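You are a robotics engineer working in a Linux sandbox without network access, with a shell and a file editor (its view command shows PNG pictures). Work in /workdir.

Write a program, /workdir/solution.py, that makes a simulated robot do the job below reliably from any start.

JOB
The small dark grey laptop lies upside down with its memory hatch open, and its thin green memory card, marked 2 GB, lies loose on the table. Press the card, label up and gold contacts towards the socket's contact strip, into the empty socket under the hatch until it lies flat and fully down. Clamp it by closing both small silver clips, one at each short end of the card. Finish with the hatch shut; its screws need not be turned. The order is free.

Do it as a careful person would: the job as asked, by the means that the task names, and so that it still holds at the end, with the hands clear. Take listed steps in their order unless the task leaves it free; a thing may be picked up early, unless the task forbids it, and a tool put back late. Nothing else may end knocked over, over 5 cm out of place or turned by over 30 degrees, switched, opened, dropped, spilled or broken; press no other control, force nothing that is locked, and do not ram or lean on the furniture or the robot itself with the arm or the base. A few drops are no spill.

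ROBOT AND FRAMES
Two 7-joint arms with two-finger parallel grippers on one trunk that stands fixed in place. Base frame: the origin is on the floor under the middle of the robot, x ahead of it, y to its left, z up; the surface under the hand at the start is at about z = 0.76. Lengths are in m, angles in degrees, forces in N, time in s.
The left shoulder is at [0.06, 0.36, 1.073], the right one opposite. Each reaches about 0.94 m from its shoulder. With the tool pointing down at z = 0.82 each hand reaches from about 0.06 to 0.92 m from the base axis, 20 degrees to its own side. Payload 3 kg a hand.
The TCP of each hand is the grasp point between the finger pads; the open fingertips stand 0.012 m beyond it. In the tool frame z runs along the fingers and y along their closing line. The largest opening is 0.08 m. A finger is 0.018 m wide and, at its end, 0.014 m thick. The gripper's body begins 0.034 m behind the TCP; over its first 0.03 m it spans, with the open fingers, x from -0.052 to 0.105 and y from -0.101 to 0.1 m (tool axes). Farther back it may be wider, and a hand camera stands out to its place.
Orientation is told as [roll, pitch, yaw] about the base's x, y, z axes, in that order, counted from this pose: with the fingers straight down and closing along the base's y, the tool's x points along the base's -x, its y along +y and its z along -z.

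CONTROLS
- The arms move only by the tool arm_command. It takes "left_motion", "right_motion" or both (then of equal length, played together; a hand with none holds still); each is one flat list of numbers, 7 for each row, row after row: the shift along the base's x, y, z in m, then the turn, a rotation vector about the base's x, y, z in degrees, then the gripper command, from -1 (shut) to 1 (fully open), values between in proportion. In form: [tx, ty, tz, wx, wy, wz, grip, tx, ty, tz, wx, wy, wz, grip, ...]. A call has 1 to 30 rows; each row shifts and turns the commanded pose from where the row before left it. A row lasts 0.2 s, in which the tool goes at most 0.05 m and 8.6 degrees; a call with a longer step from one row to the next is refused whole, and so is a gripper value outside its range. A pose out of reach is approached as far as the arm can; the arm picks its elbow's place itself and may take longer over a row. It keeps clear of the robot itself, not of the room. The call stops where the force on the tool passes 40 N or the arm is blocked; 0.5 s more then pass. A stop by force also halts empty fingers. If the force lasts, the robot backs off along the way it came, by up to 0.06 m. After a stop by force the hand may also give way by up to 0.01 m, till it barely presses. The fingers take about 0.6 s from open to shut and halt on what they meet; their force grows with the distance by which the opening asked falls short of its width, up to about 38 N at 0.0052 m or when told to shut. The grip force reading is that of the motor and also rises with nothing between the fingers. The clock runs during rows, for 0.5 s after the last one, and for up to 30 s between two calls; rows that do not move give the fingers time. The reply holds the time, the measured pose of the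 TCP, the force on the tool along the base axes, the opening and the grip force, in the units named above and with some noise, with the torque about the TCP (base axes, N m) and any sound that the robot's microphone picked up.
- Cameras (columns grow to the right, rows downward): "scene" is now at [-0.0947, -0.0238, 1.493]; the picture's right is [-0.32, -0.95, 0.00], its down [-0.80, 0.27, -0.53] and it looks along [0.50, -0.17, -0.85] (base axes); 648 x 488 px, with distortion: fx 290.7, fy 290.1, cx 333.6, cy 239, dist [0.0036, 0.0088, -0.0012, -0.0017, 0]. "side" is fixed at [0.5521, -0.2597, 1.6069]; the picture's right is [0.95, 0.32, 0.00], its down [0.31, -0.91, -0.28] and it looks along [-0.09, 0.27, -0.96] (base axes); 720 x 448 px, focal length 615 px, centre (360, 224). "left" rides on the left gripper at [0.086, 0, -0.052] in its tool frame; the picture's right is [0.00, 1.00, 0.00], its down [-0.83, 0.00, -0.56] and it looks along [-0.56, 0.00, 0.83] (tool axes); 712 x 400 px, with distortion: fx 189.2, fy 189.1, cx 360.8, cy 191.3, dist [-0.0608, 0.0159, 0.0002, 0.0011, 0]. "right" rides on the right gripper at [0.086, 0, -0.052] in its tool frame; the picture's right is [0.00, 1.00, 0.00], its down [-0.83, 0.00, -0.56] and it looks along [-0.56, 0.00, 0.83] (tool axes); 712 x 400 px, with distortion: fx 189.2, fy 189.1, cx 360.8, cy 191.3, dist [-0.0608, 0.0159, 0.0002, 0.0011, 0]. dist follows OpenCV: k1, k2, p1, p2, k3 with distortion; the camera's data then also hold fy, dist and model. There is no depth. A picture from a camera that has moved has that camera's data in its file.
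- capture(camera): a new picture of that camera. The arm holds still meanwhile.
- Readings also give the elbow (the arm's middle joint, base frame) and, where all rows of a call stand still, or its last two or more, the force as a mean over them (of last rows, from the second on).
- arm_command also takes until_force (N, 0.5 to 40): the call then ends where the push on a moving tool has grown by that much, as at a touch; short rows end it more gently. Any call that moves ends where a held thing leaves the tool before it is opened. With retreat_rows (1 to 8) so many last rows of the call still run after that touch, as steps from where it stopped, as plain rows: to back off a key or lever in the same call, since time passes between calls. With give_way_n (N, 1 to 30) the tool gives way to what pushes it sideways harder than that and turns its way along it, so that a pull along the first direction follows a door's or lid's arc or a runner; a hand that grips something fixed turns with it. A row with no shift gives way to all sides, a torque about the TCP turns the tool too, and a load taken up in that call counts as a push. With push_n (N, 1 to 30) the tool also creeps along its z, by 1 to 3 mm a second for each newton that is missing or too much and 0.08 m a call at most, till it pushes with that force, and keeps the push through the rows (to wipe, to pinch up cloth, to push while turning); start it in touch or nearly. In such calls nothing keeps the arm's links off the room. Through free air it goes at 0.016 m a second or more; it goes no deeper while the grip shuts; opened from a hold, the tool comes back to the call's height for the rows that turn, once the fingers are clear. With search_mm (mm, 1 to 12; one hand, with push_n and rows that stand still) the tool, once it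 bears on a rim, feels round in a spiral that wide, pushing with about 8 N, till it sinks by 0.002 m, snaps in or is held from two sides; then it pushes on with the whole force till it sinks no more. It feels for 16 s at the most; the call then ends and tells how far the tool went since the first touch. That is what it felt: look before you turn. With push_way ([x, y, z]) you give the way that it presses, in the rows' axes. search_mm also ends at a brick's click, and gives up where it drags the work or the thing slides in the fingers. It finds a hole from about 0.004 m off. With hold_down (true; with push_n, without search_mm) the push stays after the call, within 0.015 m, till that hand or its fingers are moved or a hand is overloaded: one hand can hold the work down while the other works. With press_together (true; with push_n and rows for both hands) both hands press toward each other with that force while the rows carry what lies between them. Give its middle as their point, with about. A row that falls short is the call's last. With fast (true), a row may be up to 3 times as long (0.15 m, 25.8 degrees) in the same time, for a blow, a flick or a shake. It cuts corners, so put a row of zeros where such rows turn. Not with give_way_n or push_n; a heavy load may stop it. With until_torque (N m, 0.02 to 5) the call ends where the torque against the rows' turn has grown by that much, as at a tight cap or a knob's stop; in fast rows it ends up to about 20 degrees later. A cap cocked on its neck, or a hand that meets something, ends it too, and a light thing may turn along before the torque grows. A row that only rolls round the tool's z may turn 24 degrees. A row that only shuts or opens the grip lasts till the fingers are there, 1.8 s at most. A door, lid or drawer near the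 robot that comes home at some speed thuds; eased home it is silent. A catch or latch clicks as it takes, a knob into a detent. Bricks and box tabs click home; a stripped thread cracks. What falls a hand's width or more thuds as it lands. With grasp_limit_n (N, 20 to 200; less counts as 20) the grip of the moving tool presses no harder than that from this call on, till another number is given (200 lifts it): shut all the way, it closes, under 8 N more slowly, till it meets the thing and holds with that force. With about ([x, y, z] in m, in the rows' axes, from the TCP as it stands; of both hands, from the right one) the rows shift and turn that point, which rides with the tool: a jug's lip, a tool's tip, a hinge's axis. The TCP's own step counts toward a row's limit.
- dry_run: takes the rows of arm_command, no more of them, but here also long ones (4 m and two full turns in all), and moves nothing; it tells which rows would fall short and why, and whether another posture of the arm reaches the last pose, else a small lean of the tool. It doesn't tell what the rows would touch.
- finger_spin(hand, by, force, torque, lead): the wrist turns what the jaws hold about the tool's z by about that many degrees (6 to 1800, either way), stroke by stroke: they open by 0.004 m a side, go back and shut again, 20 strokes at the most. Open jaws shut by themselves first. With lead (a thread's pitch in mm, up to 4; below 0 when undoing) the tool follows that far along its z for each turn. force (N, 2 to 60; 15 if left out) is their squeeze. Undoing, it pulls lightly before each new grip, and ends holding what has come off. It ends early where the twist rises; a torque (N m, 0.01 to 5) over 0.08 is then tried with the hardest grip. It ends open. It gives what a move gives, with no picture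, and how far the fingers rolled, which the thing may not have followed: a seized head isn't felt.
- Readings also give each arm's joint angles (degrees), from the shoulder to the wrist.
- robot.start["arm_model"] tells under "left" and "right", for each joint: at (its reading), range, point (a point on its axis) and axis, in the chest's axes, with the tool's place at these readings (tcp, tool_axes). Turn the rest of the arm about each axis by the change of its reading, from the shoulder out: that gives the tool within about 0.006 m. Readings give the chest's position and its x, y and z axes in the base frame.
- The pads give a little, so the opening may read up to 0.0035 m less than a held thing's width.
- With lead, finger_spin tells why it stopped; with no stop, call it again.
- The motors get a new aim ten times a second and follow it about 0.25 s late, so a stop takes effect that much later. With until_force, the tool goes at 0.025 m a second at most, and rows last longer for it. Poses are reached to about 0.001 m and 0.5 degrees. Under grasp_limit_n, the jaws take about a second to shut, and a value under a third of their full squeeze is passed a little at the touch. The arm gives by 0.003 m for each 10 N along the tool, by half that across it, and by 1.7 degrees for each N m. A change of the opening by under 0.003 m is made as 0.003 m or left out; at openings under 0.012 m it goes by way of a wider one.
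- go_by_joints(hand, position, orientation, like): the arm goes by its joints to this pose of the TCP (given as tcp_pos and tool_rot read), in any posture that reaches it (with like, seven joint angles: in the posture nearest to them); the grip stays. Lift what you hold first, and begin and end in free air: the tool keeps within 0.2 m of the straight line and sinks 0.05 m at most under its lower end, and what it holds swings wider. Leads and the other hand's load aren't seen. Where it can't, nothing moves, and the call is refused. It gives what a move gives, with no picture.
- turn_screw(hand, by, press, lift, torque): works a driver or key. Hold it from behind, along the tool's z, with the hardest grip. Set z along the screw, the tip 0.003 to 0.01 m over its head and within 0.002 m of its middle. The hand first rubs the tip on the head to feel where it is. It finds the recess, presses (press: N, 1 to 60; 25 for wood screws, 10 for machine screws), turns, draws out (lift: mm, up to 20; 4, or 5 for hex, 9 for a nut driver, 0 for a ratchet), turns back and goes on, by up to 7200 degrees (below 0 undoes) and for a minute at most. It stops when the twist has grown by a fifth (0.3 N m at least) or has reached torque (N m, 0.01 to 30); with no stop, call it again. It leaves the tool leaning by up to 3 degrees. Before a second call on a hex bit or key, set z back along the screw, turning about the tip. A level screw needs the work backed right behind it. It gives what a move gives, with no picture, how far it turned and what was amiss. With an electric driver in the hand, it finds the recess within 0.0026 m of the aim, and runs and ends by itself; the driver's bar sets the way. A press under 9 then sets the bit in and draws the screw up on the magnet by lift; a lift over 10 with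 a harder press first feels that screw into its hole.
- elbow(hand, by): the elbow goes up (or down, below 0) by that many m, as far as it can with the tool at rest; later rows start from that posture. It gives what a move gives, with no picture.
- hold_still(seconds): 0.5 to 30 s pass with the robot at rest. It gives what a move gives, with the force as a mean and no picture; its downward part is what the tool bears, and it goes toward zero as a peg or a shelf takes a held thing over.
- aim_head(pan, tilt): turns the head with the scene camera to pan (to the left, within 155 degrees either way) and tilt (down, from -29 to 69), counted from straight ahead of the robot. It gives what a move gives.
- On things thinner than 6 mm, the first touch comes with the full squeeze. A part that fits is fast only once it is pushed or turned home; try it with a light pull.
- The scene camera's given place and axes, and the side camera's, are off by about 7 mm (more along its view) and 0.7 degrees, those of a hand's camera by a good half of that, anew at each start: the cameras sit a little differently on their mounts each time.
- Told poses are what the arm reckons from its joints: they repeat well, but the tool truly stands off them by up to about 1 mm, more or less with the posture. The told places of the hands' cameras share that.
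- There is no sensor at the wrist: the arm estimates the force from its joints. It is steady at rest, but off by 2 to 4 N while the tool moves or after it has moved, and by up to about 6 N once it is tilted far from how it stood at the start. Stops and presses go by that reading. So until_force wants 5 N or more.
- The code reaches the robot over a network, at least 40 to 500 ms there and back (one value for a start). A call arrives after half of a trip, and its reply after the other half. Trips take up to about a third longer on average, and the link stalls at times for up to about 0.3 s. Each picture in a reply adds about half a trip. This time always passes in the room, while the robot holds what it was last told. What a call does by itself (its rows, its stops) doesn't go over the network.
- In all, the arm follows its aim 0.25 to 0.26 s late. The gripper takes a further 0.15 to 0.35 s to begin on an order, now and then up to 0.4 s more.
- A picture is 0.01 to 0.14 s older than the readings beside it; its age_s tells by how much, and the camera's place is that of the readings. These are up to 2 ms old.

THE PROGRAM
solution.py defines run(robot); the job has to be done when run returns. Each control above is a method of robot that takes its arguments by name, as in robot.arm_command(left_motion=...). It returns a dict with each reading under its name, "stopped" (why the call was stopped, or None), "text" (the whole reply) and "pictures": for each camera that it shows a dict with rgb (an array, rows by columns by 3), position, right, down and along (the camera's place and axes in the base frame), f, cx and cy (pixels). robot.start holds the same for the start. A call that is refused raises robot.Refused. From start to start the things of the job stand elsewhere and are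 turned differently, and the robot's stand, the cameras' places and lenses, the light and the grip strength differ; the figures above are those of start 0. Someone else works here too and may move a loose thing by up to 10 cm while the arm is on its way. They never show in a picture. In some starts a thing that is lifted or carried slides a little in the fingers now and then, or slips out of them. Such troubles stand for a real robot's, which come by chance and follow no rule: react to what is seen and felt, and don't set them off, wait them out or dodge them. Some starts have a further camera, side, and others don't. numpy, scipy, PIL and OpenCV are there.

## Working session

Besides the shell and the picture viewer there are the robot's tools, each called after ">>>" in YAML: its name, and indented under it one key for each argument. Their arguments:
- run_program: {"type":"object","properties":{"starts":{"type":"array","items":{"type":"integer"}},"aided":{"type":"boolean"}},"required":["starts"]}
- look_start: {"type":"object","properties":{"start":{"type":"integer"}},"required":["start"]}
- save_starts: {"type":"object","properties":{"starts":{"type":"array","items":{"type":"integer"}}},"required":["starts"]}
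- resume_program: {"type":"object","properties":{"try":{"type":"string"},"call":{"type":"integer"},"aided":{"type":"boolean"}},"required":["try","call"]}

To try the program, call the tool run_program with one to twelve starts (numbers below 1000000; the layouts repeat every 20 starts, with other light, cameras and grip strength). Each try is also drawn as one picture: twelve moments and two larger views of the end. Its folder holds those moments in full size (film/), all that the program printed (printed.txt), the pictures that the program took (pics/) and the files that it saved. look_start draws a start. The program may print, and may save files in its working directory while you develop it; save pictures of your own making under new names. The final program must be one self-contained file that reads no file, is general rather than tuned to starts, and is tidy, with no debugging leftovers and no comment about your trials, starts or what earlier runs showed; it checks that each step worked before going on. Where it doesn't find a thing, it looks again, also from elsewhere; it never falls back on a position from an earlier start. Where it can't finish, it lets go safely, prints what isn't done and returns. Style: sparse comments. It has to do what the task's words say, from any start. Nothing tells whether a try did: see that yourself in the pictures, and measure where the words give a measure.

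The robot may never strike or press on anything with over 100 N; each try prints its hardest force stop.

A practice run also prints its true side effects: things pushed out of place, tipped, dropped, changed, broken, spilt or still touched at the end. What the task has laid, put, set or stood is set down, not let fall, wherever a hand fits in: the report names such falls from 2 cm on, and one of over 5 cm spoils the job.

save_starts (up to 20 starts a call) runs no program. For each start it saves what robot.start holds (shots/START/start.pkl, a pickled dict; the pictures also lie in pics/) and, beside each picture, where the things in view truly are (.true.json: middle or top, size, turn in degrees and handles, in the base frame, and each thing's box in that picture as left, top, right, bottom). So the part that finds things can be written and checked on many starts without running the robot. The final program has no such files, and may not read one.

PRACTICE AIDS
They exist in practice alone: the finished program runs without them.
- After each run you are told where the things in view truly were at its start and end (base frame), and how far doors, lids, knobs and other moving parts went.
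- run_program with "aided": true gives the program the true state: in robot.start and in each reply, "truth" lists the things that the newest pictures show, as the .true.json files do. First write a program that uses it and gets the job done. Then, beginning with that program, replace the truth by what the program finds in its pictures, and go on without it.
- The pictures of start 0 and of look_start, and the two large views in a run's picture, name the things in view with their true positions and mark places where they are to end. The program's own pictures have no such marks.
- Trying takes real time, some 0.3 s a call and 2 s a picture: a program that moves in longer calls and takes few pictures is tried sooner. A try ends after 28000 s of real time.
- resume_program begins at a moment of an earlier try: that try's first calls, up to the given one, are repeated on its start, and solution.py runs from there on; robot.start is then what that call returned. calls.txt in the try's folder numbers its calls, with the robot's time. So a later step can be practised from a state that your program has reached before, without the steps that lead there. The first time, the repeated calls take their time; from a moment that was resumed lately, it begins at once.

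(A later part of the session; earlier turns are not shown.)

```bash
cd /workdir && cat src/a_geo.py src/b_model.py
```

```text
"""Seats the memory card in the laptop, closes both clips and shuts the hatch.

Lengths are in mm and angles in degrees. Poses are 4 x 4 matrices.
Laptop frame: on the table under its middle, x from the hinge to the contact strip.
Card frame: under its middle, x towards the gold contacts.
Hand frame: between the fingertips, z towards the wrist, x away from the camera.
"""
from collections import namedtuple
from itertools import product

import cv2
import numpy as np
from numpy.linalg import inv, norm
from scipy.ndimage import gaussian_filter1d
from scipy.optimize import least_squares
from scipy.spatial.transform import Rotation


def frame(x=0, y=0, z=0, yaw=0, pitch=0, roll=0):
    pose = np.eye(4)
    pose[:3, :3] = Rotation.from_euler("ZYX", [yaw, pitch, roll], degrees=True).as_matrix()
    pose[:3, 3] = x, y, z
    return pose


def parts(pose):
    """The inverse of frame()."""
    return np.r_[pose[:3, 3], Rotation.from_matrix(pose[:3, :3]).as_euler("ZYX", degrees=True)]


def place(pose, points):
    return np.asarray(points, float) @ pose[:3, :3].T + pose[:3, 3]


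def between(start, end):
    """The shift and the rotation vector that lead from one pose to another."""
    turn = Rotation.from_matrix(end[:3, :3] @ start[:3, :3].T)
    return end[:3, 3] - start[:3, 3], turn.as_rotvec(degrees=True)


def wrap(angle):
    return (angle + 180) % 360 - 180


def grid(reach, cell):
    n = int(np.ceil(reach / cell))
    x, y = np.mgrid[-n:n + 1, -n:n + 1] * cell
    return np.stack([x, y, 0 * x], -1)


TABLE = 760
TOP = 26  # the laptop's upturned underside
OPEN = 80  # the jaws' widest opening
HINGE = frame(-25, 0, 27)
HATCH = HINGE @ frame(pitch=-118)
SEAT = frame(10, 0, 20.3)
GREY, YELLOW = 0, 1

# A rectangle of one colour. Those with a contrast (channel, sign) give edges to fit.
Patch = namedtuple("Patch", "x0 x1 y0 y1 z colour contrast", defaults=[None])
Box = namedtuple("Box", "pose low high")

LAPTOP = [
    Patch(-20, 89, -128, 128, TOP, (70, 72, 78)),
    Patch(-89, -20, 85, 128, TOP, (70, 72, 78)),
    Patch(-89, -20, -128, -85, TOP, (70, 72, 78)),
    Patch(-17, 41, -113, -70, TOP, (58, 56, 58)),  # vents
    Patch(-20.4, 40.6, -50.6, 50.6, 25, (25, 32, 32), (GREY, -1)),  # bay
    Patch(-15, 22, -42, 42, 17, (48, 75, 60)),  # main board
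    Patch(25.4, 31.05, -37.1, 37.3, 24.5, (200, 200, 200), (GREY, 1)),  # contact strip
    Patch(-15, 34.9, 71.1, 105.05, 26.6, (195, 195, 198), (GREY, 1)),  # type label
]
CARD = [
    Patch(-15, 15, -33.8, 33.8, 2.4, (48, 92, 62)),
    Patch(12.3, 15.3, -31.7, 31.7, 2.4, (185, 155, 65), (YELLOW, 1)),  # contacts
    Patch(-11.1, 8.7, -31.2, 31.2, 3.8, (52, 52, 58)),  # chips
    Patch(-8.7, 5.3, -20, 20, 4.1, (195, 195, 198), (GREY, 1)),  # label
]


def hand_boxes(hand, width):
    half = width / 2
    boxes = [Box(hand, (-23, -103, 44), (31, 103, 130)), Box(hand, (20, -22, 58), (54, 22, 100))]
    for side in (hand, hand @ frame(yaw=180)):
        boxes += [Box(side, (-9.5, half, 0), (9.5, half + 14.5, 20)),
                  Box(side, (-10.5, half + 4, 12), (10.5, half + 27, 46))]
    return boxes


def hatch_box(laptop):
    return Box(laptop @ HATCH, (-1, -57, -2), (84, 57, 3))


def body_box(laptop):
    return Box(laptop, (-89, -128, 0), (89, 128, TOP))


def bay_box(laptop):
    return Box(laptop, (-25, -50, 0), (40, 50, 40))


def card_box(card):
    return Box(card, (-15.5, -34.3, 0), (15.5, 34.3, 4.2))


def inside(box, points, margin=0):
    local = place(inv(box.pose), points)
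    return np.all((local + margin > box.low) & (local - margin < box.high), -1)


def hand_fits(hand, laptop):
    """Whether the open hand can sink to this pose without meeting the laptop or its hatch."""
    hatch = place(laptop @ HATCH @ frame(42), grid(56, 4) * (0.75, 1, 0))
    solid = [place(laptop @ frame(z=TOP - 6), grid(128, 4) * (0.7, 1, 0))]
    solid += [hatch - (0, 0, z) for z in range(0, 100, 10)]
    boxes = [*hand_boxes(hand, OPEN), Box(hand, (-106, -45, 64), (0, 45, 100))]
    return not any(inside(box, points, 4).any() for box in boxes for points in solid)
```

```bash
cd /workdir && cat src/c_vision.py
```

```text
def channels(rgb):
    """Log brightness, yellowness and greenness, which a shadow leaves nearly unchanged."""
    r, g, b = np.moveaxis(np.log(np.float32(rgb) + 12), -1, 0)
    return np.stack([(r + g + b) / 3, (r + g) / 2 - b, g - (r + b) / 2], -1)


def sample(image, pixels):
    return cv2.remap(image, np.float32(pixels), None, cv2.INTER_LINEAR, borderMode=cv2.BORDER_REPLICATE)


class View:
    """One picture of a hand camera. `mount` is how that camera sits off its told place."""

    def __init__(self, picture, hand, width, mount):
        told = frame(*np.array(picture["position"]) * 1000)
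        axes = np.transpose([picture["right"], picture["down"], picture["along"]])
        told[:3, :3] = Rotation.from_matrix(axes).as_matrix()
        self.picture, self.hand, self.eye = picture, hand, told @ mount
        self.image = channels(picture["rgb"])
        self.boxes = hand_boxes(hand, width)

    def project(self, points):
        p = self.picture
        x, y, z = np.moveaxis(place(inv(self.eye), points), -1, 0)
        x, y = x / np.maximum(z, 1), y / np.maximum(z, 1)
        k1, k2, p1, p2, k3 = p.get("dist", np.zeros(5))
        r = x * x + y * y
        gain = 1 + r * (k1 + r * (k2 + r * k3))
        u = x * gain + 2 * p1 * x * y + p2 * (r + 2 * x * x)
        v = y * gain + 2 * p2 * x * y + p1 * (r + 2 * y * y)
        return np.stack([p["f"] * u + p["cx"], p.get("fy", p["f"]) * v + p["cy"]], -1)

    def shows(self, points, boxes=()):
        pixels = self.project(points)
        seen = np.all((pixels > 3) & (pixels < np.array(self.image.shape[1::-1]) - 4), -1)
        for box in [*self.boxes, *boxes]:
            eye = (inv(box.pose) @ self.eye)[:3, 3]
            ray = place(inv(box.pose), points) - eye + 1e-9
            a, b = (box.low - eye) / ray, (box.high - eye) / ray
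            enter, leave = np.minimum(a, b).max(-1), np.maximum(a, b).min(-1)
            seen &= (enter > leave) | (enter > 0.99) | (leave < 0)
        return seen


def band_pass(image, valid, fine, coarse):
    def blur(sigma):
        weight = cv2.GaussianBlur(valid, None, sigma)[..., None] + 1e-4
        return cv2.GaussianBlur(image * valid[..., None], None, sigma) / weight
    return (blur(fine) - blur(coarse)) * valid[..., None] * np.float32([1, 1.2, 2.5])


def search(view, model, around, reach, yaws, cell, boxes=()):
    """Correlates the drawn model with the rectified picture; gives the best score and pose."""
    radius = max(np.hypot(max(-p.x0, p.x1), max(-p.y0, p.y1)) for p in model)
    spots = place(around @ frame(z=model[-1].z), grid(reach + radius, cell))
    valid = np.float32(view.shows(spots, boxes))
    image = band_pass(sample(view.image, view.project(spots)), valid, 1, 7)
    energy = (image ** 2).sum(-1)
    best = (-1, around)
    for yaw in yaws:
        x, y, _ = np.moveaxis(place(frame(yaw=-yaw), grid(radius, cell / 3)), -1, 0)
        drawing, mask = np.zeros((*x.shape, 3), np.float32), np.zeros(x.shape, np.float32)
        for p in model:
            inside = (x >= p.x0) & (x <= p.x1) & (y >= p.y0) & (y <= p.y1)
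            drawing[inside], mask[inside] = channels(p.colour), 1
        size = grid(radius, cell).shape[:2]
        drawing = cv2.resize(band_pass(drawing, mask, 3, 21), size, interpolation=cv2.INTER_AREA)
        mask = cv2.resize(mask, size, interpolation=cv2.INTER_AREA)
        own = (drawing ** 2).sum()
        local = np.maximum(cv2.matchTemplate(energy, mask, cv2.TM_CCORR), 0)
        score = cv2.matchTemplate(image, drawing, cv2.TM_CCORR) / np.sqrt(own * (local + 0.05 * own))
        at = np.array(np.unravel_index(score.argmax(), score.shape))
        if score.max() > best[0]:
            best = (score.max(), around @ frame(*(at - (len(score) - 1) / 2) * cell, yaw=yaw))
    return best


Marks = namedtuple("Marks", "points pixels normals share")


def find_edges(view, model, pose, reach, boxes=()):
    """Looks across each edge of the model, within `reach` pixels, for its step in the picture."""
    points, inward, along, contrast = [], [], [], []
    for p in (p for p in model if p.contrast):
        corners = np.array([[p.x0, p.y0, p.z], [p.x1, p.y0, p.z], [p.x1, p.y1, p.z], [p.x0, p.y1, p.z]])
        for a, b in zip(corners, np.roll(corners, -1, 0)):
            way = (b - a) / norm(b - a)
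            n = int(np.clip(norm(b - a) / 1.2, 3, 14))
            points += list(a + np.linspace(0.18, 0.82, n)[:, None] * (b - a))
            along += [way] * n
            inward += [np.cross([0, 0, 1], way)] * n
            contrast += [p.contrast] * n
    points, contrast = np.array(points), np.array(contrast)
    pixels, ahead, inner = (view.project(place(pose, points + d)) for d in (0, along, inward))
    tangent = (ahead - pixels) / (norm(ahead - pixels, axis=1, keepdims=True) + 1e-9)
    normal = tangent[:, ::-1] * [1, -1]
    normal *= np.sign(((inner - pixels) * normal).sum(1, keepdims=True))
    steps = np.arange(-reach - 2, reach + 2.01, 0.25)
    line = pixels[:, None] + steps[:, None] * normal[:, None]
    profile = np.mean([sample(view.image, line + t * tangent[:, None]) for t in (-1, 0, 1)], 0)
    rows = np.arange(len(points))
    profile = profile[rows, :, contrast[:, 0]]
    linear = np.where(contrast[:, :1] == GREY, np.exp(profile), profile)
    slope = gaussian_filter1d(linear, 2.5, axis=1, order=1) * contrast[:, 1:]
    peak = (slope * np.exp(-0.4 * (steps / reach) ** 2))[:, 8:-8].argmax(1) + 8
    for _ in range(2):
        peak += np.argmax([slope[rows, peak + d] for d in (-1, 0, 1)], 0) - 1
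    left, top, right = (slope[rows, peak + d] for d in (-1, 0, 1))
    offset = steps[peak] + 0.25 * np.clip(0.5 * (right - left) / (2 * top - left - right + 1e-9), -1, 1)
    rise = (profile[rows, peak + 6] - profile[rows, peak - 6]) * contrast[:, 1]
    shown = view.shows(place(pose, points), boxes)
    good = shown & (top >= np.maximum(left, right)) & (rise > np.array([0.2, 0.12])[contrast[:, 0]])
    offset += np.array([0.3, 0.6])[contrast[:, 0]] * (contrast[:, 1] > 0)  # blur widens what is bright
    found = pixels + offset[:, None] * normal
    share = (good & (abs(offset) < 1)).sum() / max(shown.sum(), 30)
    return Marks(points[good], found[good], normal[good], share)


def misfit(view, pose, marks):
    return ((view.project(place(pose, marks.points)) - marks.pixels) * marks.normals).sum(1)


def solve(misfits, spread, start, scale):
    """Robust least squares on pixel misfits, with a normal prior of that spread."""
    def residuals(values):
        e = misfits(values * spread) / scale
        return np.r_[0.5 * np.sign(e) * np.sqrt(np.log1p(e * e)), values]
    return least_squares(residuals, start / spread, max_nfev=25, ftol=1e-4).x * spread


def fit(view, model, guess, spread, boxes=(), reaches=(4, 2.5, 1.5, 1.5)):
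    """Refines a pose; `spread` tells how far it may be off along and about its own axes."""
    spread, change = np.array(spread) + 1e-4, np.zeros(6)
    for reach in reaches:
        marks = find_edges(view, model, guess @ frame(*change), reach, boxes)
        change = solve(lambda c: misfit(view, guess @ frame(*c), marks), spread, change, reach / 4)
    pose = guess @ frame(*change)
    return pose, find_edges(view, model, pose, 1.5, boxes)


def adjust(sightings, laptop, height_spread):
    """The camera mount and laptop pose that fit all sightings, and the worst one's misfit."""
    def misfits(change):
        pose, back = laptop @ frame(*change[6:]), inv(frame(*change[:6]))
        return [misfit(view, view.eye @ back @ inv(view.eye) @ pose, marks) for view, marks in sightings]
    spread, change = np.r_[5, 5, 5, 0.6, 0.6, 0.6, 20, 20, height_spread, 4], np.zeros(10)
    for scale in (3, 0.5):
        change = solve(lambda c: np.concatenate(misfits(c)), spread, change, scale)
    return frame(*change[:6]), laptop @ frame(*change[6:]), max(np.median(abs(e)) for e in misfits(change))


def clip_shut(view, laptop, side):
    """A shut clip shows as a bright patch over the card's green end."""
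    def shade(x, y):
        spots = place(laptop @ frame(x, side * y, 24.6), grid(1, 1) * (2, 0.7, 1))
        return np.median(sample(view.image, view.project(spots)), axis=(0, 1))
    cover = shade(2, 33.6)
    return min(cover[GREY] - shade(x, y)[GREY] for x, y in ((2, 28), (12, 33.6))) > 0.25


def bay_shows(view, laptop):
    return fit(view, CARD, laptop @ SEAT, (3, 3, 0, 2, 0, 0))[1].share > 0.4
```

```bash
cd /workdir && cat src/d_arm.py
```

```text
TCP = frame(z=12)
CLEAR = TABLE + 125  # fingertips at this height pass over the open hatch


class Failed(Exception):
    pass


class Arm:
    """One hand, steered by the pose of its fingertips."""

    def __init__(self, robot, side):
        self.robot, self.side = robot, side
        self.heard, self.mount, self.calibrated = "", np.eye(4), False
        self.read(robot.start)
        self.aim, self.opening = self.pose, self.width

    def read(self, reply):
        roll, pitch, yaw = reply[self.side + "_tool_rot"]
        tcp = np.array(reply[self.side + "_tcp_pos"]) * 1000
        self.pose = frame(*tcp, yaw, pitch, roll) @ inv(TCP)
        self.force = np.array(reply[self.side + "_contact_force"], float)
        self.width = reply[self.side + "_grip_width"] * 1000

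    def call(self, tool, **arguments):
        reply = tool(**arguments)
        self.heard += " ".join(line for line in reply["text"].splitlines() if line.startswith("heard"))
        return reply

    def look(self):
        picture = self.call(self.robot.capture, camera=self.side)["pictures"][self.side]
        return View(picture, self.pose, self.width, self.mount)

    def rows(self, goals, step, turn_step):
        grip, rows = np.clip(self.opening / 40 - 1, -1, 1), []
        for start, end in zip([self.aim, *goals], goals):
            shift, turn = between(start @ TCP, end @ TCP)
            n = int(np.ceil(max(norm(shift) / step, norm(turn) / turn_step, 1)))
            rows += [[*shift / n / 1000, *turn / n, grip]] * n
        return np.array(rows)

    def reaches(self, *goals):
        motion = {self.side + "_motion": self.rows(goals, 1000, 180).ravel().tolist()}
        return "fall short" not in self.call(self.robot.dry_run, **motion)["text"]

    def send(self, goals, step, rest=1, **options):
        """Plays a path and tells whether it ran to its end."""
        rows = self.rows([*goals, *goals[-1:] * rest], step, 7.5 if step > 10 else 3)
        for i in range(0, len(rows), 30):
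            motion = {self.side + "_motion": rows[i:i + 30].ravel().tolist()}
            reply = self.call(self.robot.arm_command, **motion, **options)
            self.read(reply)
            if reply["stopped"] or "out of reach" in reply["text"]:
                self.aim = self.pose
                return False
        self.aim = goals[-1]
        return True

    def move(self, *goals, step=8, **options):
        if not self.send(goals, step, **options):
            raise Failed("the arm was blocked or at the end of its reach")

    def shift(self, x=0, y=0, z=0, **options):
        self.move(frame(x, y, z) @ self.aim, **options)

    def jaws(self, opening, rest=4, **options):
        self.opening = opening
        self.move(self.aim, rest=rest, **options)

    def touch(self, depth):
        """Sinks slowly until the fingers meet something."""
        start = self.aim
        if self.send([frame(z=-depth) @ start], 0.5, 0, until_force=5):
            raise Failed("the fingers met nothing where they should have")
        self.aim = frame(z=self.pose[2, 3] - start[2, 3]) @ start

    def press(self, done, most=22):
        """Presses down in small steps until done, easing off any sideways push."""
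        start, before = self.aim, self.force
        for _ in range(8):
            push = self.force - before
            if done() or push[2] > most:
                break
            self.shift(*np.clip(push[:2] * 0.4, -1, 1), -2, rest=2)
        self.move(frame(z=1) @ start, step=3)

    def rise(self):
        if self.aim[2, 3] < CLEAR - 2:
            self.shift(z=CLEAR - self.aim[2, 3], step=10, rest=0)

    def travel(self, goal):
        """Goes over the top of things, turning whichever way the wrist allows; False if out of reach."""
        self.rise()
        start, end = parts(self.aim), parts(goal)
        end[2] = max(end[2], CLEAR)
        short = wrap(end[3] - start[3])
        for turn in (short, short - np.copysign(360, short)):
            end[3] = start[3] + turn
            way = [frame(*p) for p in np.linspace(start, end, 2 + int(abs(turn) / 30))[1:]]
            if self.reaches(*way, goal):
                self.move(*way, step=30)
                drift = (self.pose - self.aim)[:3, 3]  # under 2 mm, half of it is play in the joints
                self.aim = frame(*drift / (2 if norm(drift) < 2 else 1)) @ self.aim
                if goal[2, 3] < CLEAR - 2:
                    self.move(goal)
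                return True
        return False

    def go(self, goal):
        if not self.travel(goal):
            raise Failed("a place is out of reach")
```

```bash
cd /workdir && cat src/e_job.py
```

```text
LOOKOUTS = [frame(x, y, TABLE + 260, pitch=15)
            for x, y in ((540, 0), (420, 0), (640, 0), (500, 200), (500, -200))]
SIGHTS = [frame(25, 0, 125, pitch=25), frame(50, 70, 125, 60, 12), frame(110, 0, 125),
          frame(50, -70, 125, -60, 12), frame(-20, 0, 125, pitch=10), frame(90, 0, 42)]
OVER_BAY = frame(5, 0, 48, pitch=20)
GRASP = frame(-8)  # behind the card's middle, so that its contact edge stands out
DETOUR = [(-160, 205), (60, 205), (60, 0)]
LOW = TOP + 12
TRIES = 5


class Job:
    def __init__(self, robot):
        self.robot = robot
        self.left, self.right = Arm(robot, "left"), Arm(robot, "right")
        self.arm = self.idle = self.laptop = self.picked_at = None

    def use(self, arm):
        if arm is not self.arm:
            self.idle, y = (self.left, 450) if arm is self.right else (self.right, -450)
            self.idle.go(frame(450, y, TABLE + 350))
            self.arm = arm
        arm.opening = OPEN

    def local(self, pose):
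        return parts(inv(self.laptop) @ pose)

    def slide(self, x, y, z, **options):
        """Shifts the hand along the laptop's axes."""
        self.arm.shift(*self.laptop[:3, :3] @ (x, y, z), **options)

    def tip_at(self, x, y, z, lean, yaw=0):
        """The pose that has the lowest edge of the leaning fingertips at this place of the laptop."""
        return self.laptop @ frame(x, y, z, yaw, lean) @ frame(-9 * np.sign(lean))

    def tip_height(self):
        return place(inv(self.laptop) @ self.arm.pose, [[9, 0, 0], [-9, 0, 0]])[:, 2].min()

    def find_laptop(self):
        self.use(self.arm or self.right)
        for lookout in LOOKOUTS:
            if not self.arm.travel(lookout):
                continue
            around = frame(*lookout[:2, 3], TABLE if self.laptop is None else self.laptop[2, 3])
            score, laptop = search(self.arm.look(), LAPTOP, around, 300, range(0, 360, 6), 3)
            if score < 0.35:
                continue
            self.laptop = laptop
            if abs(laptop[1, 3]) > 25:
                self.use(self.left if laptop[1, 3] > 0 else self.right)
            if not self.arm.calibrated:
                self.calibrate()
            if self.arm.calibrated and self.arm.travel(self.laptop @ SIGHTS[0]) and self.track(self.arm.look()):
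                return
        raise Failed("the laptop was not found")

    def calibrate(self):
        """Solves the laptop's pose and the camera's mount together, from several sides and a touch."""
        arm, sightings, boxes = self.arm, [], [hatch_box(self.laptop)]
        for sight in SIGHTS:
            if sight is SIGHTS[-1] and len(sightings) < 3:
                return
            if arm.travel(self.laptop @ sight):
                view = arm.look()
                _, guess = max((search(view, LAPTOP, self.laptop @ frame(z=z), 30, (-3, 0, 3), 1.5, boxes)
                                for z in (-12, -6, 0, 6, 12)), key=lambda found: found[0])
                _, marks = fit(view, LAPTOP, guess, (5, 5, 5, 2, 1, 1), boxes)
                if marks.share > 0.6:
                    sightings.append((view, marks))
        _, self.laptop, error = adjust(sightings, self.laptop, 2)
        if error < 0.8 and max(abs(self.local(view.hand)[3]) for view, _ in sightings) > 45:
            arm.move(self.laptop @ frame(68, 0, TOP + 8))
            arm.touch(16)
            self.laptop = self.laptop @ frame(z=self.tip_height() - TOP - 0.35)
            arm.mount, self.laptop, error = adjust(sightings, self.laptop, 0.05)
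            arm.calibrated = True

    def track(self, view, *hiding):
        """Follows the laptop through a small shift; False if it is not where it was."""
        boxes = [hatch_box(self.laptop), *hiding]
        pose, marks = fit(view, LAPTOP, self.laptop, (2, 2, 0, 0.7, 0, 0), boxes, (7, 4, 2.5, 1.5, 1.5))
        if marks.share > 0.55:
            self.laptop = pose
        return marks.share > 0.55

    def sight_card(self, guess, reach):
        view, boxes = self.arm.look(), [hatch_box(self.laptop)]
        score, pose = search(view, CARD, guess, reach, range(-12, 13, 4), 1, boxes)
        pose, marks = fit(view, CARD, pose, (3, 3, 0.3, 5, 0, 0), boxes)
        return pose if score + marks.share > 1.15 else None

    def find_card(self):
        """Looks for the card on the table and on the laptop, and makes sure from close by."""
        hatch, body, yaws = hatch_box(self.laptop), body_box(self.laptop), range(0, 360, 10)
        for lookout in LOOKOUTS:
            if not self.arm.travel(lookout):
                continue
            view, around = self.arm.look(), frame(lookout[0, 3] - 60, lookout[1, 3], self.laptop[2, 3])
            found = [search(view, CARD, around, 270, yaws, 1.5, [hatch, body])]
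            score, card = search(view, CARD, self.laptop @ frame(z=TOP), 120, yaws, 1.5, [hatch])
            if inside(body, card[:3, 3], 1):
                found.append((score, card))
            for score, card in sorted(found, key=lambda f: -f[0]):
                x, y = self.local(card)[:2]
                if score > 0.45 and self.arm.travel(self.laptop @ frame(x, y, 125)):
                    card = self.sight_card(card, 15)
                    if card is not None:
                        return card
        raise Failed("the card was not found")

    def drag_clear(self, card):
        """Draws the card away from the laptop under the shut fingertips, till the hand fits round it."""
        arm = self.arm
        x, y, z = self.local(card)[:3]
        facing = 90 + 90 * np.sign(x) if abs(x) / 89 > abs(y) / 128 else -90 * np.sign(y)
        hand = self.tip_at(x, y, z + 4, -15, facing)
        away = place(frame(yaw=parts(hand)[3]), [(-length, 0, 0) for length in range(10, 100, 10)])
        away = [shift for shift in away if hand_fits(frame(*shift) @ card @ GRASP, self.laptop)]
        if not away or not hand_fits(hand, self.laptop):
            raise Failed("the card lies where the hand does not fit")
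        arm.opening = 0
        arm.go(frame(z=30) @ hand)
        arm.touch(36)
        arm.shift(*away[0] * 1.2, step=3, push_n=6)
        arm.rise()
        arm.opening = OPEN

    def pick(self, card):
        """Takes the card by its short ends and gives its pose in the hand."""
        arm = self.arm
        arm.go(card @ GRASP @ frame(z=40))
        for height in (10, 5):
            card = self.sight_card(card, 4)
            if card is None:
                raise Failed("the card has moved")
            arm.move(card @ GRASP @ frame(z=height))
        arm.touch(12)
        if arm.pose[2, 3] > card[2, 3] + 2:
            raise Failed("the fingers came down on something")
        arm.shift(z=0.5)
        self.picked_at = arm.aim
        arm.jaws(72)
        arm.jaws(0, rest=7, grasp_limit_n=20)
        return self.in_hand(arm.look(), inv(GRASP) @ frame(z=-0.4), (3, 1, 0.3, 0.3, 0, 0))

    def in_hand(self, view, held, spread=(1.5, 0.3, 1, 0.3, 4, 0.3)):
        pose, marks = fit(view, CARD, view.hand @ held, spread)
        held = inv(view.hand) @ pose
        x, _, z, _, pitch, _ = parts(held)
        if not 64 < self.arm.width < 70 or marks.share < 0.55 or x < 4 or abs(z) > 4 or abs(pitch) > 10:
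            raise Failed("the card has slipped in the fingers")
        return held

    def put_back(self):
        arm = self.arm
        if self.picked_at is not None and arm.opening == 0 and arm.width > 20:
            arm.go(frame(z=12) @ self.picked_at)
            arm.touch(18)
            arm.jaws(OPEN)
        self.picked_at = None

    def carry_low(self):
        """Takes the card round the hatch, so that it cannot fall far; False if there is no sure way."""
        _, laptop = search(self.idle.look(), LAPTOP, self.laptop, 120, range(-30, 31, 6), 3)
        if norm(self.local(laptop)[:3]) > 20:
            return False
        start = self.local(self.arm.aim)
        start[2] = LOW
        for side, skip in product((-1, 1), (2, 1, 0)):
            stops = [start, *((x, side * y, LOW, 0, 0, 0) for x, y in DETOUR[skip:])]
            way = [self.laptop @ frame(*stop) for stop in stops]
            swept = np.concatenate(np.linspace(stops[:-1], stops[1:], 15))
            if all(hand_fits(self.laptop @ frame(*p), self.laptop) for p in swept) and self.arm.reaches(*way):
                self.arm.move(way[0])
                self.arm.move(*way[1:], step=25)
                return True
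        return False

    def lay_in(self, held):
        """Lowers the contact edge between the socket's rails and slides its notch over the key."""
        arm = self.arm

        def edge_at(x, y, z, roll=0):
            hand = frame(x, y, z, roll=roll) @ frame(pitch=25) @ inv(held @ frame(15))
            above_rim = max(TOP + 1.5 - place(hand, [9, 0, 0])[2], 0)
            return self.laptop @ frame(z=above_rim) @ hand

        def recheck():
            view = arm.look()
            now = self.in_hand(view, held)
            if not self.track(view, card_box(view.hand @ now)):
                raise Failed("the laptop has moved")
            return now

        if not self.carry_low():
            arm.go(edge_at(30, 0, 120))
        for edge in ((40, 0, 34), (15, 0, 33), (19.5, 1.8, 28, 3)):
            held = recheck()
            arm.move(edge_at(*edge))
        # One corner dips in first and leans on its rail, which lines the other one up.
        arm.send([edge_at(19.5, 1.8, 23.3, 3)], 0.7, until_force=6)
        arm.move(edge_at(19.5, -1.8, 23.3, 3), step=0.7)
        arm.send([edge_at(19.5, -1.8, 21.3)], 0.5, until_force=6)
        held = recheck()
        arm.move(edge_at(19, 0, 21.3), edge_at(24.8, 0, 21.3), step=0.7)
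        arm.jaws(71.5, rest=5)
        self.picked_at = None
        self.slide(4, 0, 14, step=4)

    def inspect(self):
        """Looks into the bay; gives the picture and the card's offset from its seat."""
        arm, over = self.arm, self.laptop @ OVER_BAY
        arm.opening = OPEN
        if norm(between(arm.aim, over)[0]) < 40:
            arm.move(over, rest=3)
        else:
            arm.go(over)
        view = arm.look()
        _, guess = search(view, CARD, self.laptop @ SEAT @ frame(z=2), 40, range(-40, 41, 5), 1)
        card, marks = fit(view, CARD, guess, (2, 2, 2, 4, 4, 3))
        if not self.track(view, card_box(card)):
            raise Failed("the laptop has moved")
        if marks.share < 0.55:
            raise Failed("the card does not lie in the bay")
        return view, parts(inv(self.laptop @ SEAT) @ card)

    def snapped(self):
        return self.arm.heard.rfind("snap") > self.arm.heard.rfind("pop")

    def press_home(self):
        """Drags the card to its seat under the shut fingertips and presses it down."""
        arm, presses = self.arm, 0
        for _ in range(5):
            _, off = self.inspect()
            if (self.snapped() or presses > 2) and np.all(abs(off) < (2, 1.5, 2, 2.5, 6, 2.5)):
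                return
            turn = np.clip(-off[3], -24, 24)
            arm.jaws(0)
            arm.move(self.tip_at(8.5 + off[0], off[1], 34, 20, -turn / 2), step=4)
            arm.touch(16)
            if not self.snapped():
                z = self.tip_height() - 0.8
                arm.move(*(self.tip_at(x, 0, z, 20, turn / 2) for x in (8.5 + off[0], 9.5)), step=0.5)
                if self.tip_height() < 25.5:
                    arm.press(self.snapped)
                    presses += 1
            arm.shift(z=12, step=3)
        raise Failed("the card does not go down in its socket")

    def seat_card(self):
        for _ in range(3):
            card = self.find_card()
            if inside(bay_box(self.laptop), card[:3, 3]):
                return self.press_home()
            if hand_fits(card @ GRASP, self.laptop):
                self.lay_in(self.pick(card))
                return self.press_home()
            self.drag_clear(card)
        raise Failed("the card lies too near the laptop")

    def close_clip(self, side):
        """Sweeps one fingertip over the clip towards the card; tells whether it clicked."""
        arm, clicks = self.arm, self.arm.heard.count("click")

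        def clicked():
            return arm.heard.count("click") > clicks

        arm.move(self.tip_at(3.2, side * 24, 38, 15), self.tip_at(3.2, side * 24, 31, 15), step=5)
        arm.touch(11)
        self.slide(0, -side * 12.5, 0.2, step=0.6, rest=2)
        arm.press(clicked)
        arm.shift(z=10, step=3)
        return clicked()

    def close_clips(self):
        clicked = set()
        for done in range(4):
            view, _ = self.inspect()
            ajar = [s for s in (-1, 1) if not (clip_shut(view, self.laptop, s) or (done > 1 and s in clicked))]
            if not ajar:
                if not self.snapped():
                    self.press_home()
                return
            self.arm.jaws(40)
            clicked.update([side for side in ajar if self.close_clip(side)])
        raise Failed("a clip does not stay shut")

    def shut_hatch(self):
        """Pushes the hatch over from behind and follows it down; its height tells that it is shut."""
        arm, way = self.arm, []
        for angle in range(125, 0, -8):
            (x, _, z), (rim, _, _) = place(HINGE @ frame(pitch=-angle), [[60, 0, 3], [80, 0, 3]])
            way.append(self.laptop @ frame(min(x, rim) - 9, 0, z))
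        for _ in range(3):
            arm.opening = 42
            arm.go(self.laptop @ frame(-100, 0, 82))
            if arm.send(way, 5):
                arm.touch(16)
                arm.press(lambda: self.tip_height() < 30.8, 12)
                down = self.tip_height() < 32
            else:
                down = False
            arm.opening = OPEN
            arm.go(self.laptop @ SIGHTS[2])
            if bay_shows(arm.look(), self.laptop):
                break
            if down:
                return
        raise Failed("the hatch does not stay shut")

    def insist(self, step):
        """Runs a step; after a failed check it lets go, looks again and starts the step anew."""
        for tries in range(TRIES):
            try:
                if tries:
                    self.put_back()
                if tries or self.laptop is None:
                    self.find_laptop()
                return step()
            except (Failed, self.robot.Refused):
                if tries == TRIES - 1:
                    raise

    def withdraw(self):
        try:
            self.put_back()
            self.arm.rise()
            self.arm.travel(LOOKOUTS[0])
        except (Failed, self.robot.Refused) as why:
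            print("The hand could not draw back:", why)


def run(robot):
    job = Job(robot)
    steps = {"seat the card": job.seat_card, "close the clips": job.close_clips, "shut the hatch": job.shut_hatch}
    try:
        for name in list(steps):
            job.insist(steps[name])
            del steps[name]
    except (Failed, robot.Refused) as why:
        print(f"Not done: {', '.join(steps)} ({why}).")
    job.withdraw()
```

```bash
cd /workdir && cat dev/trace.py && cat dev/sum.py && cat dev/inj.py && ls runs | tail -30
```

```text
# ---- development tracing ----
import pickle, sys, functools
np.set_printoptions(precision=2, suppress=True, linewidth=220)
LOG=[]; OUT=[]; JOB=[]
def note(*a): OUT.append(' '.join(str(x) for x in a))
def tell(o):
    r=[]
    for t in o.get('truth',[]):
        if 'memory' in t['name'] or 'laptop' in t['name']:
            r.append(t['name'].replace('memory ','')+' '+(str(t['now']) if 'now' in t else f"{t['centre']} y{t['yaw']} t{t['tilt']}"))
    return ' | '.join(r)
def rel(p):
    L=JOB[0].laptop if JOB and JOB[0].laptop is not None else np.eye(4)
    return parts(inv(L)@p)
def _look(self):
    o=self.call(self.robot.capture,camera=self.side); who=sys._getframe(1).f_code.co_name
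    o['hand']=self.pose; o['width']=self.width; o['mount']=self.mount; o['laptop']=JOB[0].laptop; LOG.append((who,o))
    note('   look',len(LOG)-1,who,rel(self.pose),'w%.1f'%self.width,tell(o))
    return View(o['pictures'][self.side],self.pose,self.width,self.mount)
Arm.look=_look
_read=Arm.read
NC=[0]
def read(self,reply):
    _read(self,reply)
    if reply is self.robot.start: return
    ex=[x for x in reply['text'].split('\n') if not x.startswith(('left','right','time','chest','head','truth'))]
    f=sys._getframe(1)
    while f.f_back and (f.f_locals.get('self') is self): f=f.f_back
    note('      t%.1f'%reply['time'],f.f_code.co_name,rel(self.pose),'F',self.force,'w%.1f'%self.width,' | '.join(ex).replace("the force on the tool changed by as much as was asked; the commanded pose now lies on the row's line, as far along as the tool got",'touch')[:250])
Arm.read=read
def trace(owner,name,show):
    f=getattr(owner,name) if not isinstance(owner,dict) else owner[name]
    def g(*a,**k):
        r=f(*a,**k); s=show(r,*a)
        if s is not None: note('  ',name,s)
        return r
    if isinstance(owner,dict): owner[name]=g
    else: setattr(owner,name,g)
kind=lambda m:'laptop' if m is LAPTOP else 'card'
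trace(globals(),'search',lambda r,v,m,a,reach,*_:None if reach==30 and m is LAPTOP else '%s %.2f %s'%(kind(m),r[0],rel(r[1])))
trace(globals(),'fit',lambda r,v,m,*_:'%s share %.2f n%d %s'%(kind(m),r[1].share,len(r[1].points),rel(r[0])))
trace(globals(),'clip_shut',lambda r,*_:r)
trace(Arm,'reaches',lambda r,s,*g:None if r else 'NO %s'%rel(g[-1]))
trace(Job,'calibrate',lambda r,s:'%s %s mount %s L %s'%(s.arm.calibrated,s.arm.side,parts(s.arm.mount),parts(s.laptop)))
trace(Job,'in_hand',lambda r,*_:'None' if r is None else parts(r))
trace(Job,'inspect',lambda r,*_:str(r[1]))
trace(globals(),'adjust',lambda r,*_:'%s %s %.2f'%(parts(r[0]),parts(r[1]),r[2]))
def finit(self,why): Exception.__init__(self,why); note('FAILED',why,'in',sys._getframe(1).f_code.co_name)
Failed.__init__=finit
_init=Job.__init__
def init(self,robot): _init(self,robot); JOB.append(self)
Job.__init__=init
_run=run
def run(robot):
    try: _run(robot)
    finally:
        pickle.dump(LOG,open('log.pkl','wb')); open('verbose.txt','w').write('\n'.join(OUT)+'\n')
import sys,glob,re,numpy as np
num=lambda s:[float(x) for x in re.findall(r'-?\d+\.?\d*(?:e-?\d+)?',s)]
for d in sorted(glob.glob('/workdir/runs/%s_start*'%sys.argv[1])):
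    try: T=open(d+'/verbose.txt').read().split('\n')
    except OSError: print(d,'no log'); continue
    cal=[l for l in T if l.strip().startswith('calibrate ')]
    no=[l for l in T if 'reaches NO' in l]
    held=[num(l) for l in T if l.strip().startswith('in_hand')]
    ins=[num(l) for l in T if l.strip().startswith('inspect ')]
    sh=lambda k:[float(re.search(r'share (\S+)',l).group(1)) for l in T if 'fit '+k in l]
    F=max(np.linalg.norm(num(l.split(' F ')[1].split(']')[0])) for l in T if ' F [' in l)
    hatch=[num(l.split('[')[1])[2] for l in T if 'shut_hatch [' in l and 'touch' in l]
    ev=''.join('S' if 'snap' in l else 'P' if 'pop' in l else 'c' if 'click' in l else 'T' if 'thud' in l else '?' for l in T if 'heard' in l)
    pk=[tuple(round(v) for v in num(l.split('[')[1].split(']')[0])[:2]) for l in T if 'look' in l and ' pick ' in l]
    pr=open(d+'/printed.txt').read().strip()
    print(d.split('/')[-1],'/'.join(c.split()[1][0]+c.split()[2][0] for c in cal),'NO%d'%len(no) if no else '','picks',pk,'held',[tuple(round(h[i],1) for i in (0,2,4)) if h else None for h in (held[0],held[-1])] if held else '','insp',len(ins),np.round(ins[0],1) if ins else '','minsh %.2f %.2f'%(min(sh('laptop')),min(sh('card')[:-1] or [0])),'F%.0f'%F,ev,hatch,pr,[l[7:] for l in T if l.startswith('FAILED')] or '')


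# ---- development: injected troubles ----
import os
START=int(os.getcwd().split('start')[-1]); KIND,K=START//100,START%100
_carry=Job.carry_low; DONE=[]
def shove(job,a,b):
    arm=job.idle; L=job.laptop; home=arm.aim; arm.opening=0
    arm.go(L@frame(*a,10)); arm.move(L@frame(*b,10),step=4); arm.move(L@frame(*(np.array(b)+0.15*(np.array(a)-b)),10)); arm.opening=80; arm.go(home)
def carry(self):
    arm=self.arm; L=self.laptop
    if KIND==5 and not DONE:
        DONE.append(1)
        to=[(-112,20,0),(-128,30,35),(-146,-50,173),(-235,70,-60),(-150,140,90),(-125,-20,-85),(-170,60,-140),(-200,-20,20)][K%8]
        goal=L@frame(to[0],to[1],0,to[2])@GRASP
        far=frame(x=-75)@goal if not hand_fits(goal,L) else goal
        arm.go(frame(z=8)@far); arm.touch(14); arm.jaws(80); arm.rise()
        if far is not goal:
            arm.opening=0; arm.go(self.tip_at(to[0]-75,to[1],12,-15)); arm.touch(14); arm.shift(x=75,step=3,push_n=6); arm.rise()
        raise Failed('injected')
    if KIND==6 and K%4<2 and not DONE:
        DONE.append(1); s=1 if self.idle is self.left else -1
        shove(self,(70,s*150),(70,s*(150-[35,90][K%4])))
    return _carry(self)
Job.carry_low=carry
def before(name,k):
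    f=getattr(Job,name)
    def g(self):
        if KIND==6 and K%4==k and not DONE:
            DONE.append(1); s=1 if self.idle is self.left else -1
            a=self.arm; back=a.aim; a.go(frame(400,-s*350,1100)); shove(self,(20,s*150),(20,s*80)); a.go(frame(z=80)@back)
        return f(self)
    setattr(Job,name,g)
before('close_clips',2); before('shut_hatch',3)
trace(Job,'carry_low',lambda r,*_:r)
035_start400
035_start401
035_start402
035_start403
035_start404
035_start405
035_start406
035_start407
036_start408
036_start409
036_start410
036_start411
036_start412
036_start413
036_start414
036_start415
037_start504
037_start505
037_start506
037_start507
037_start508
037_start509
037_start510
037_start511
038_start600
038_start601
038_start602
038_start603
038_start604
038_start605
```

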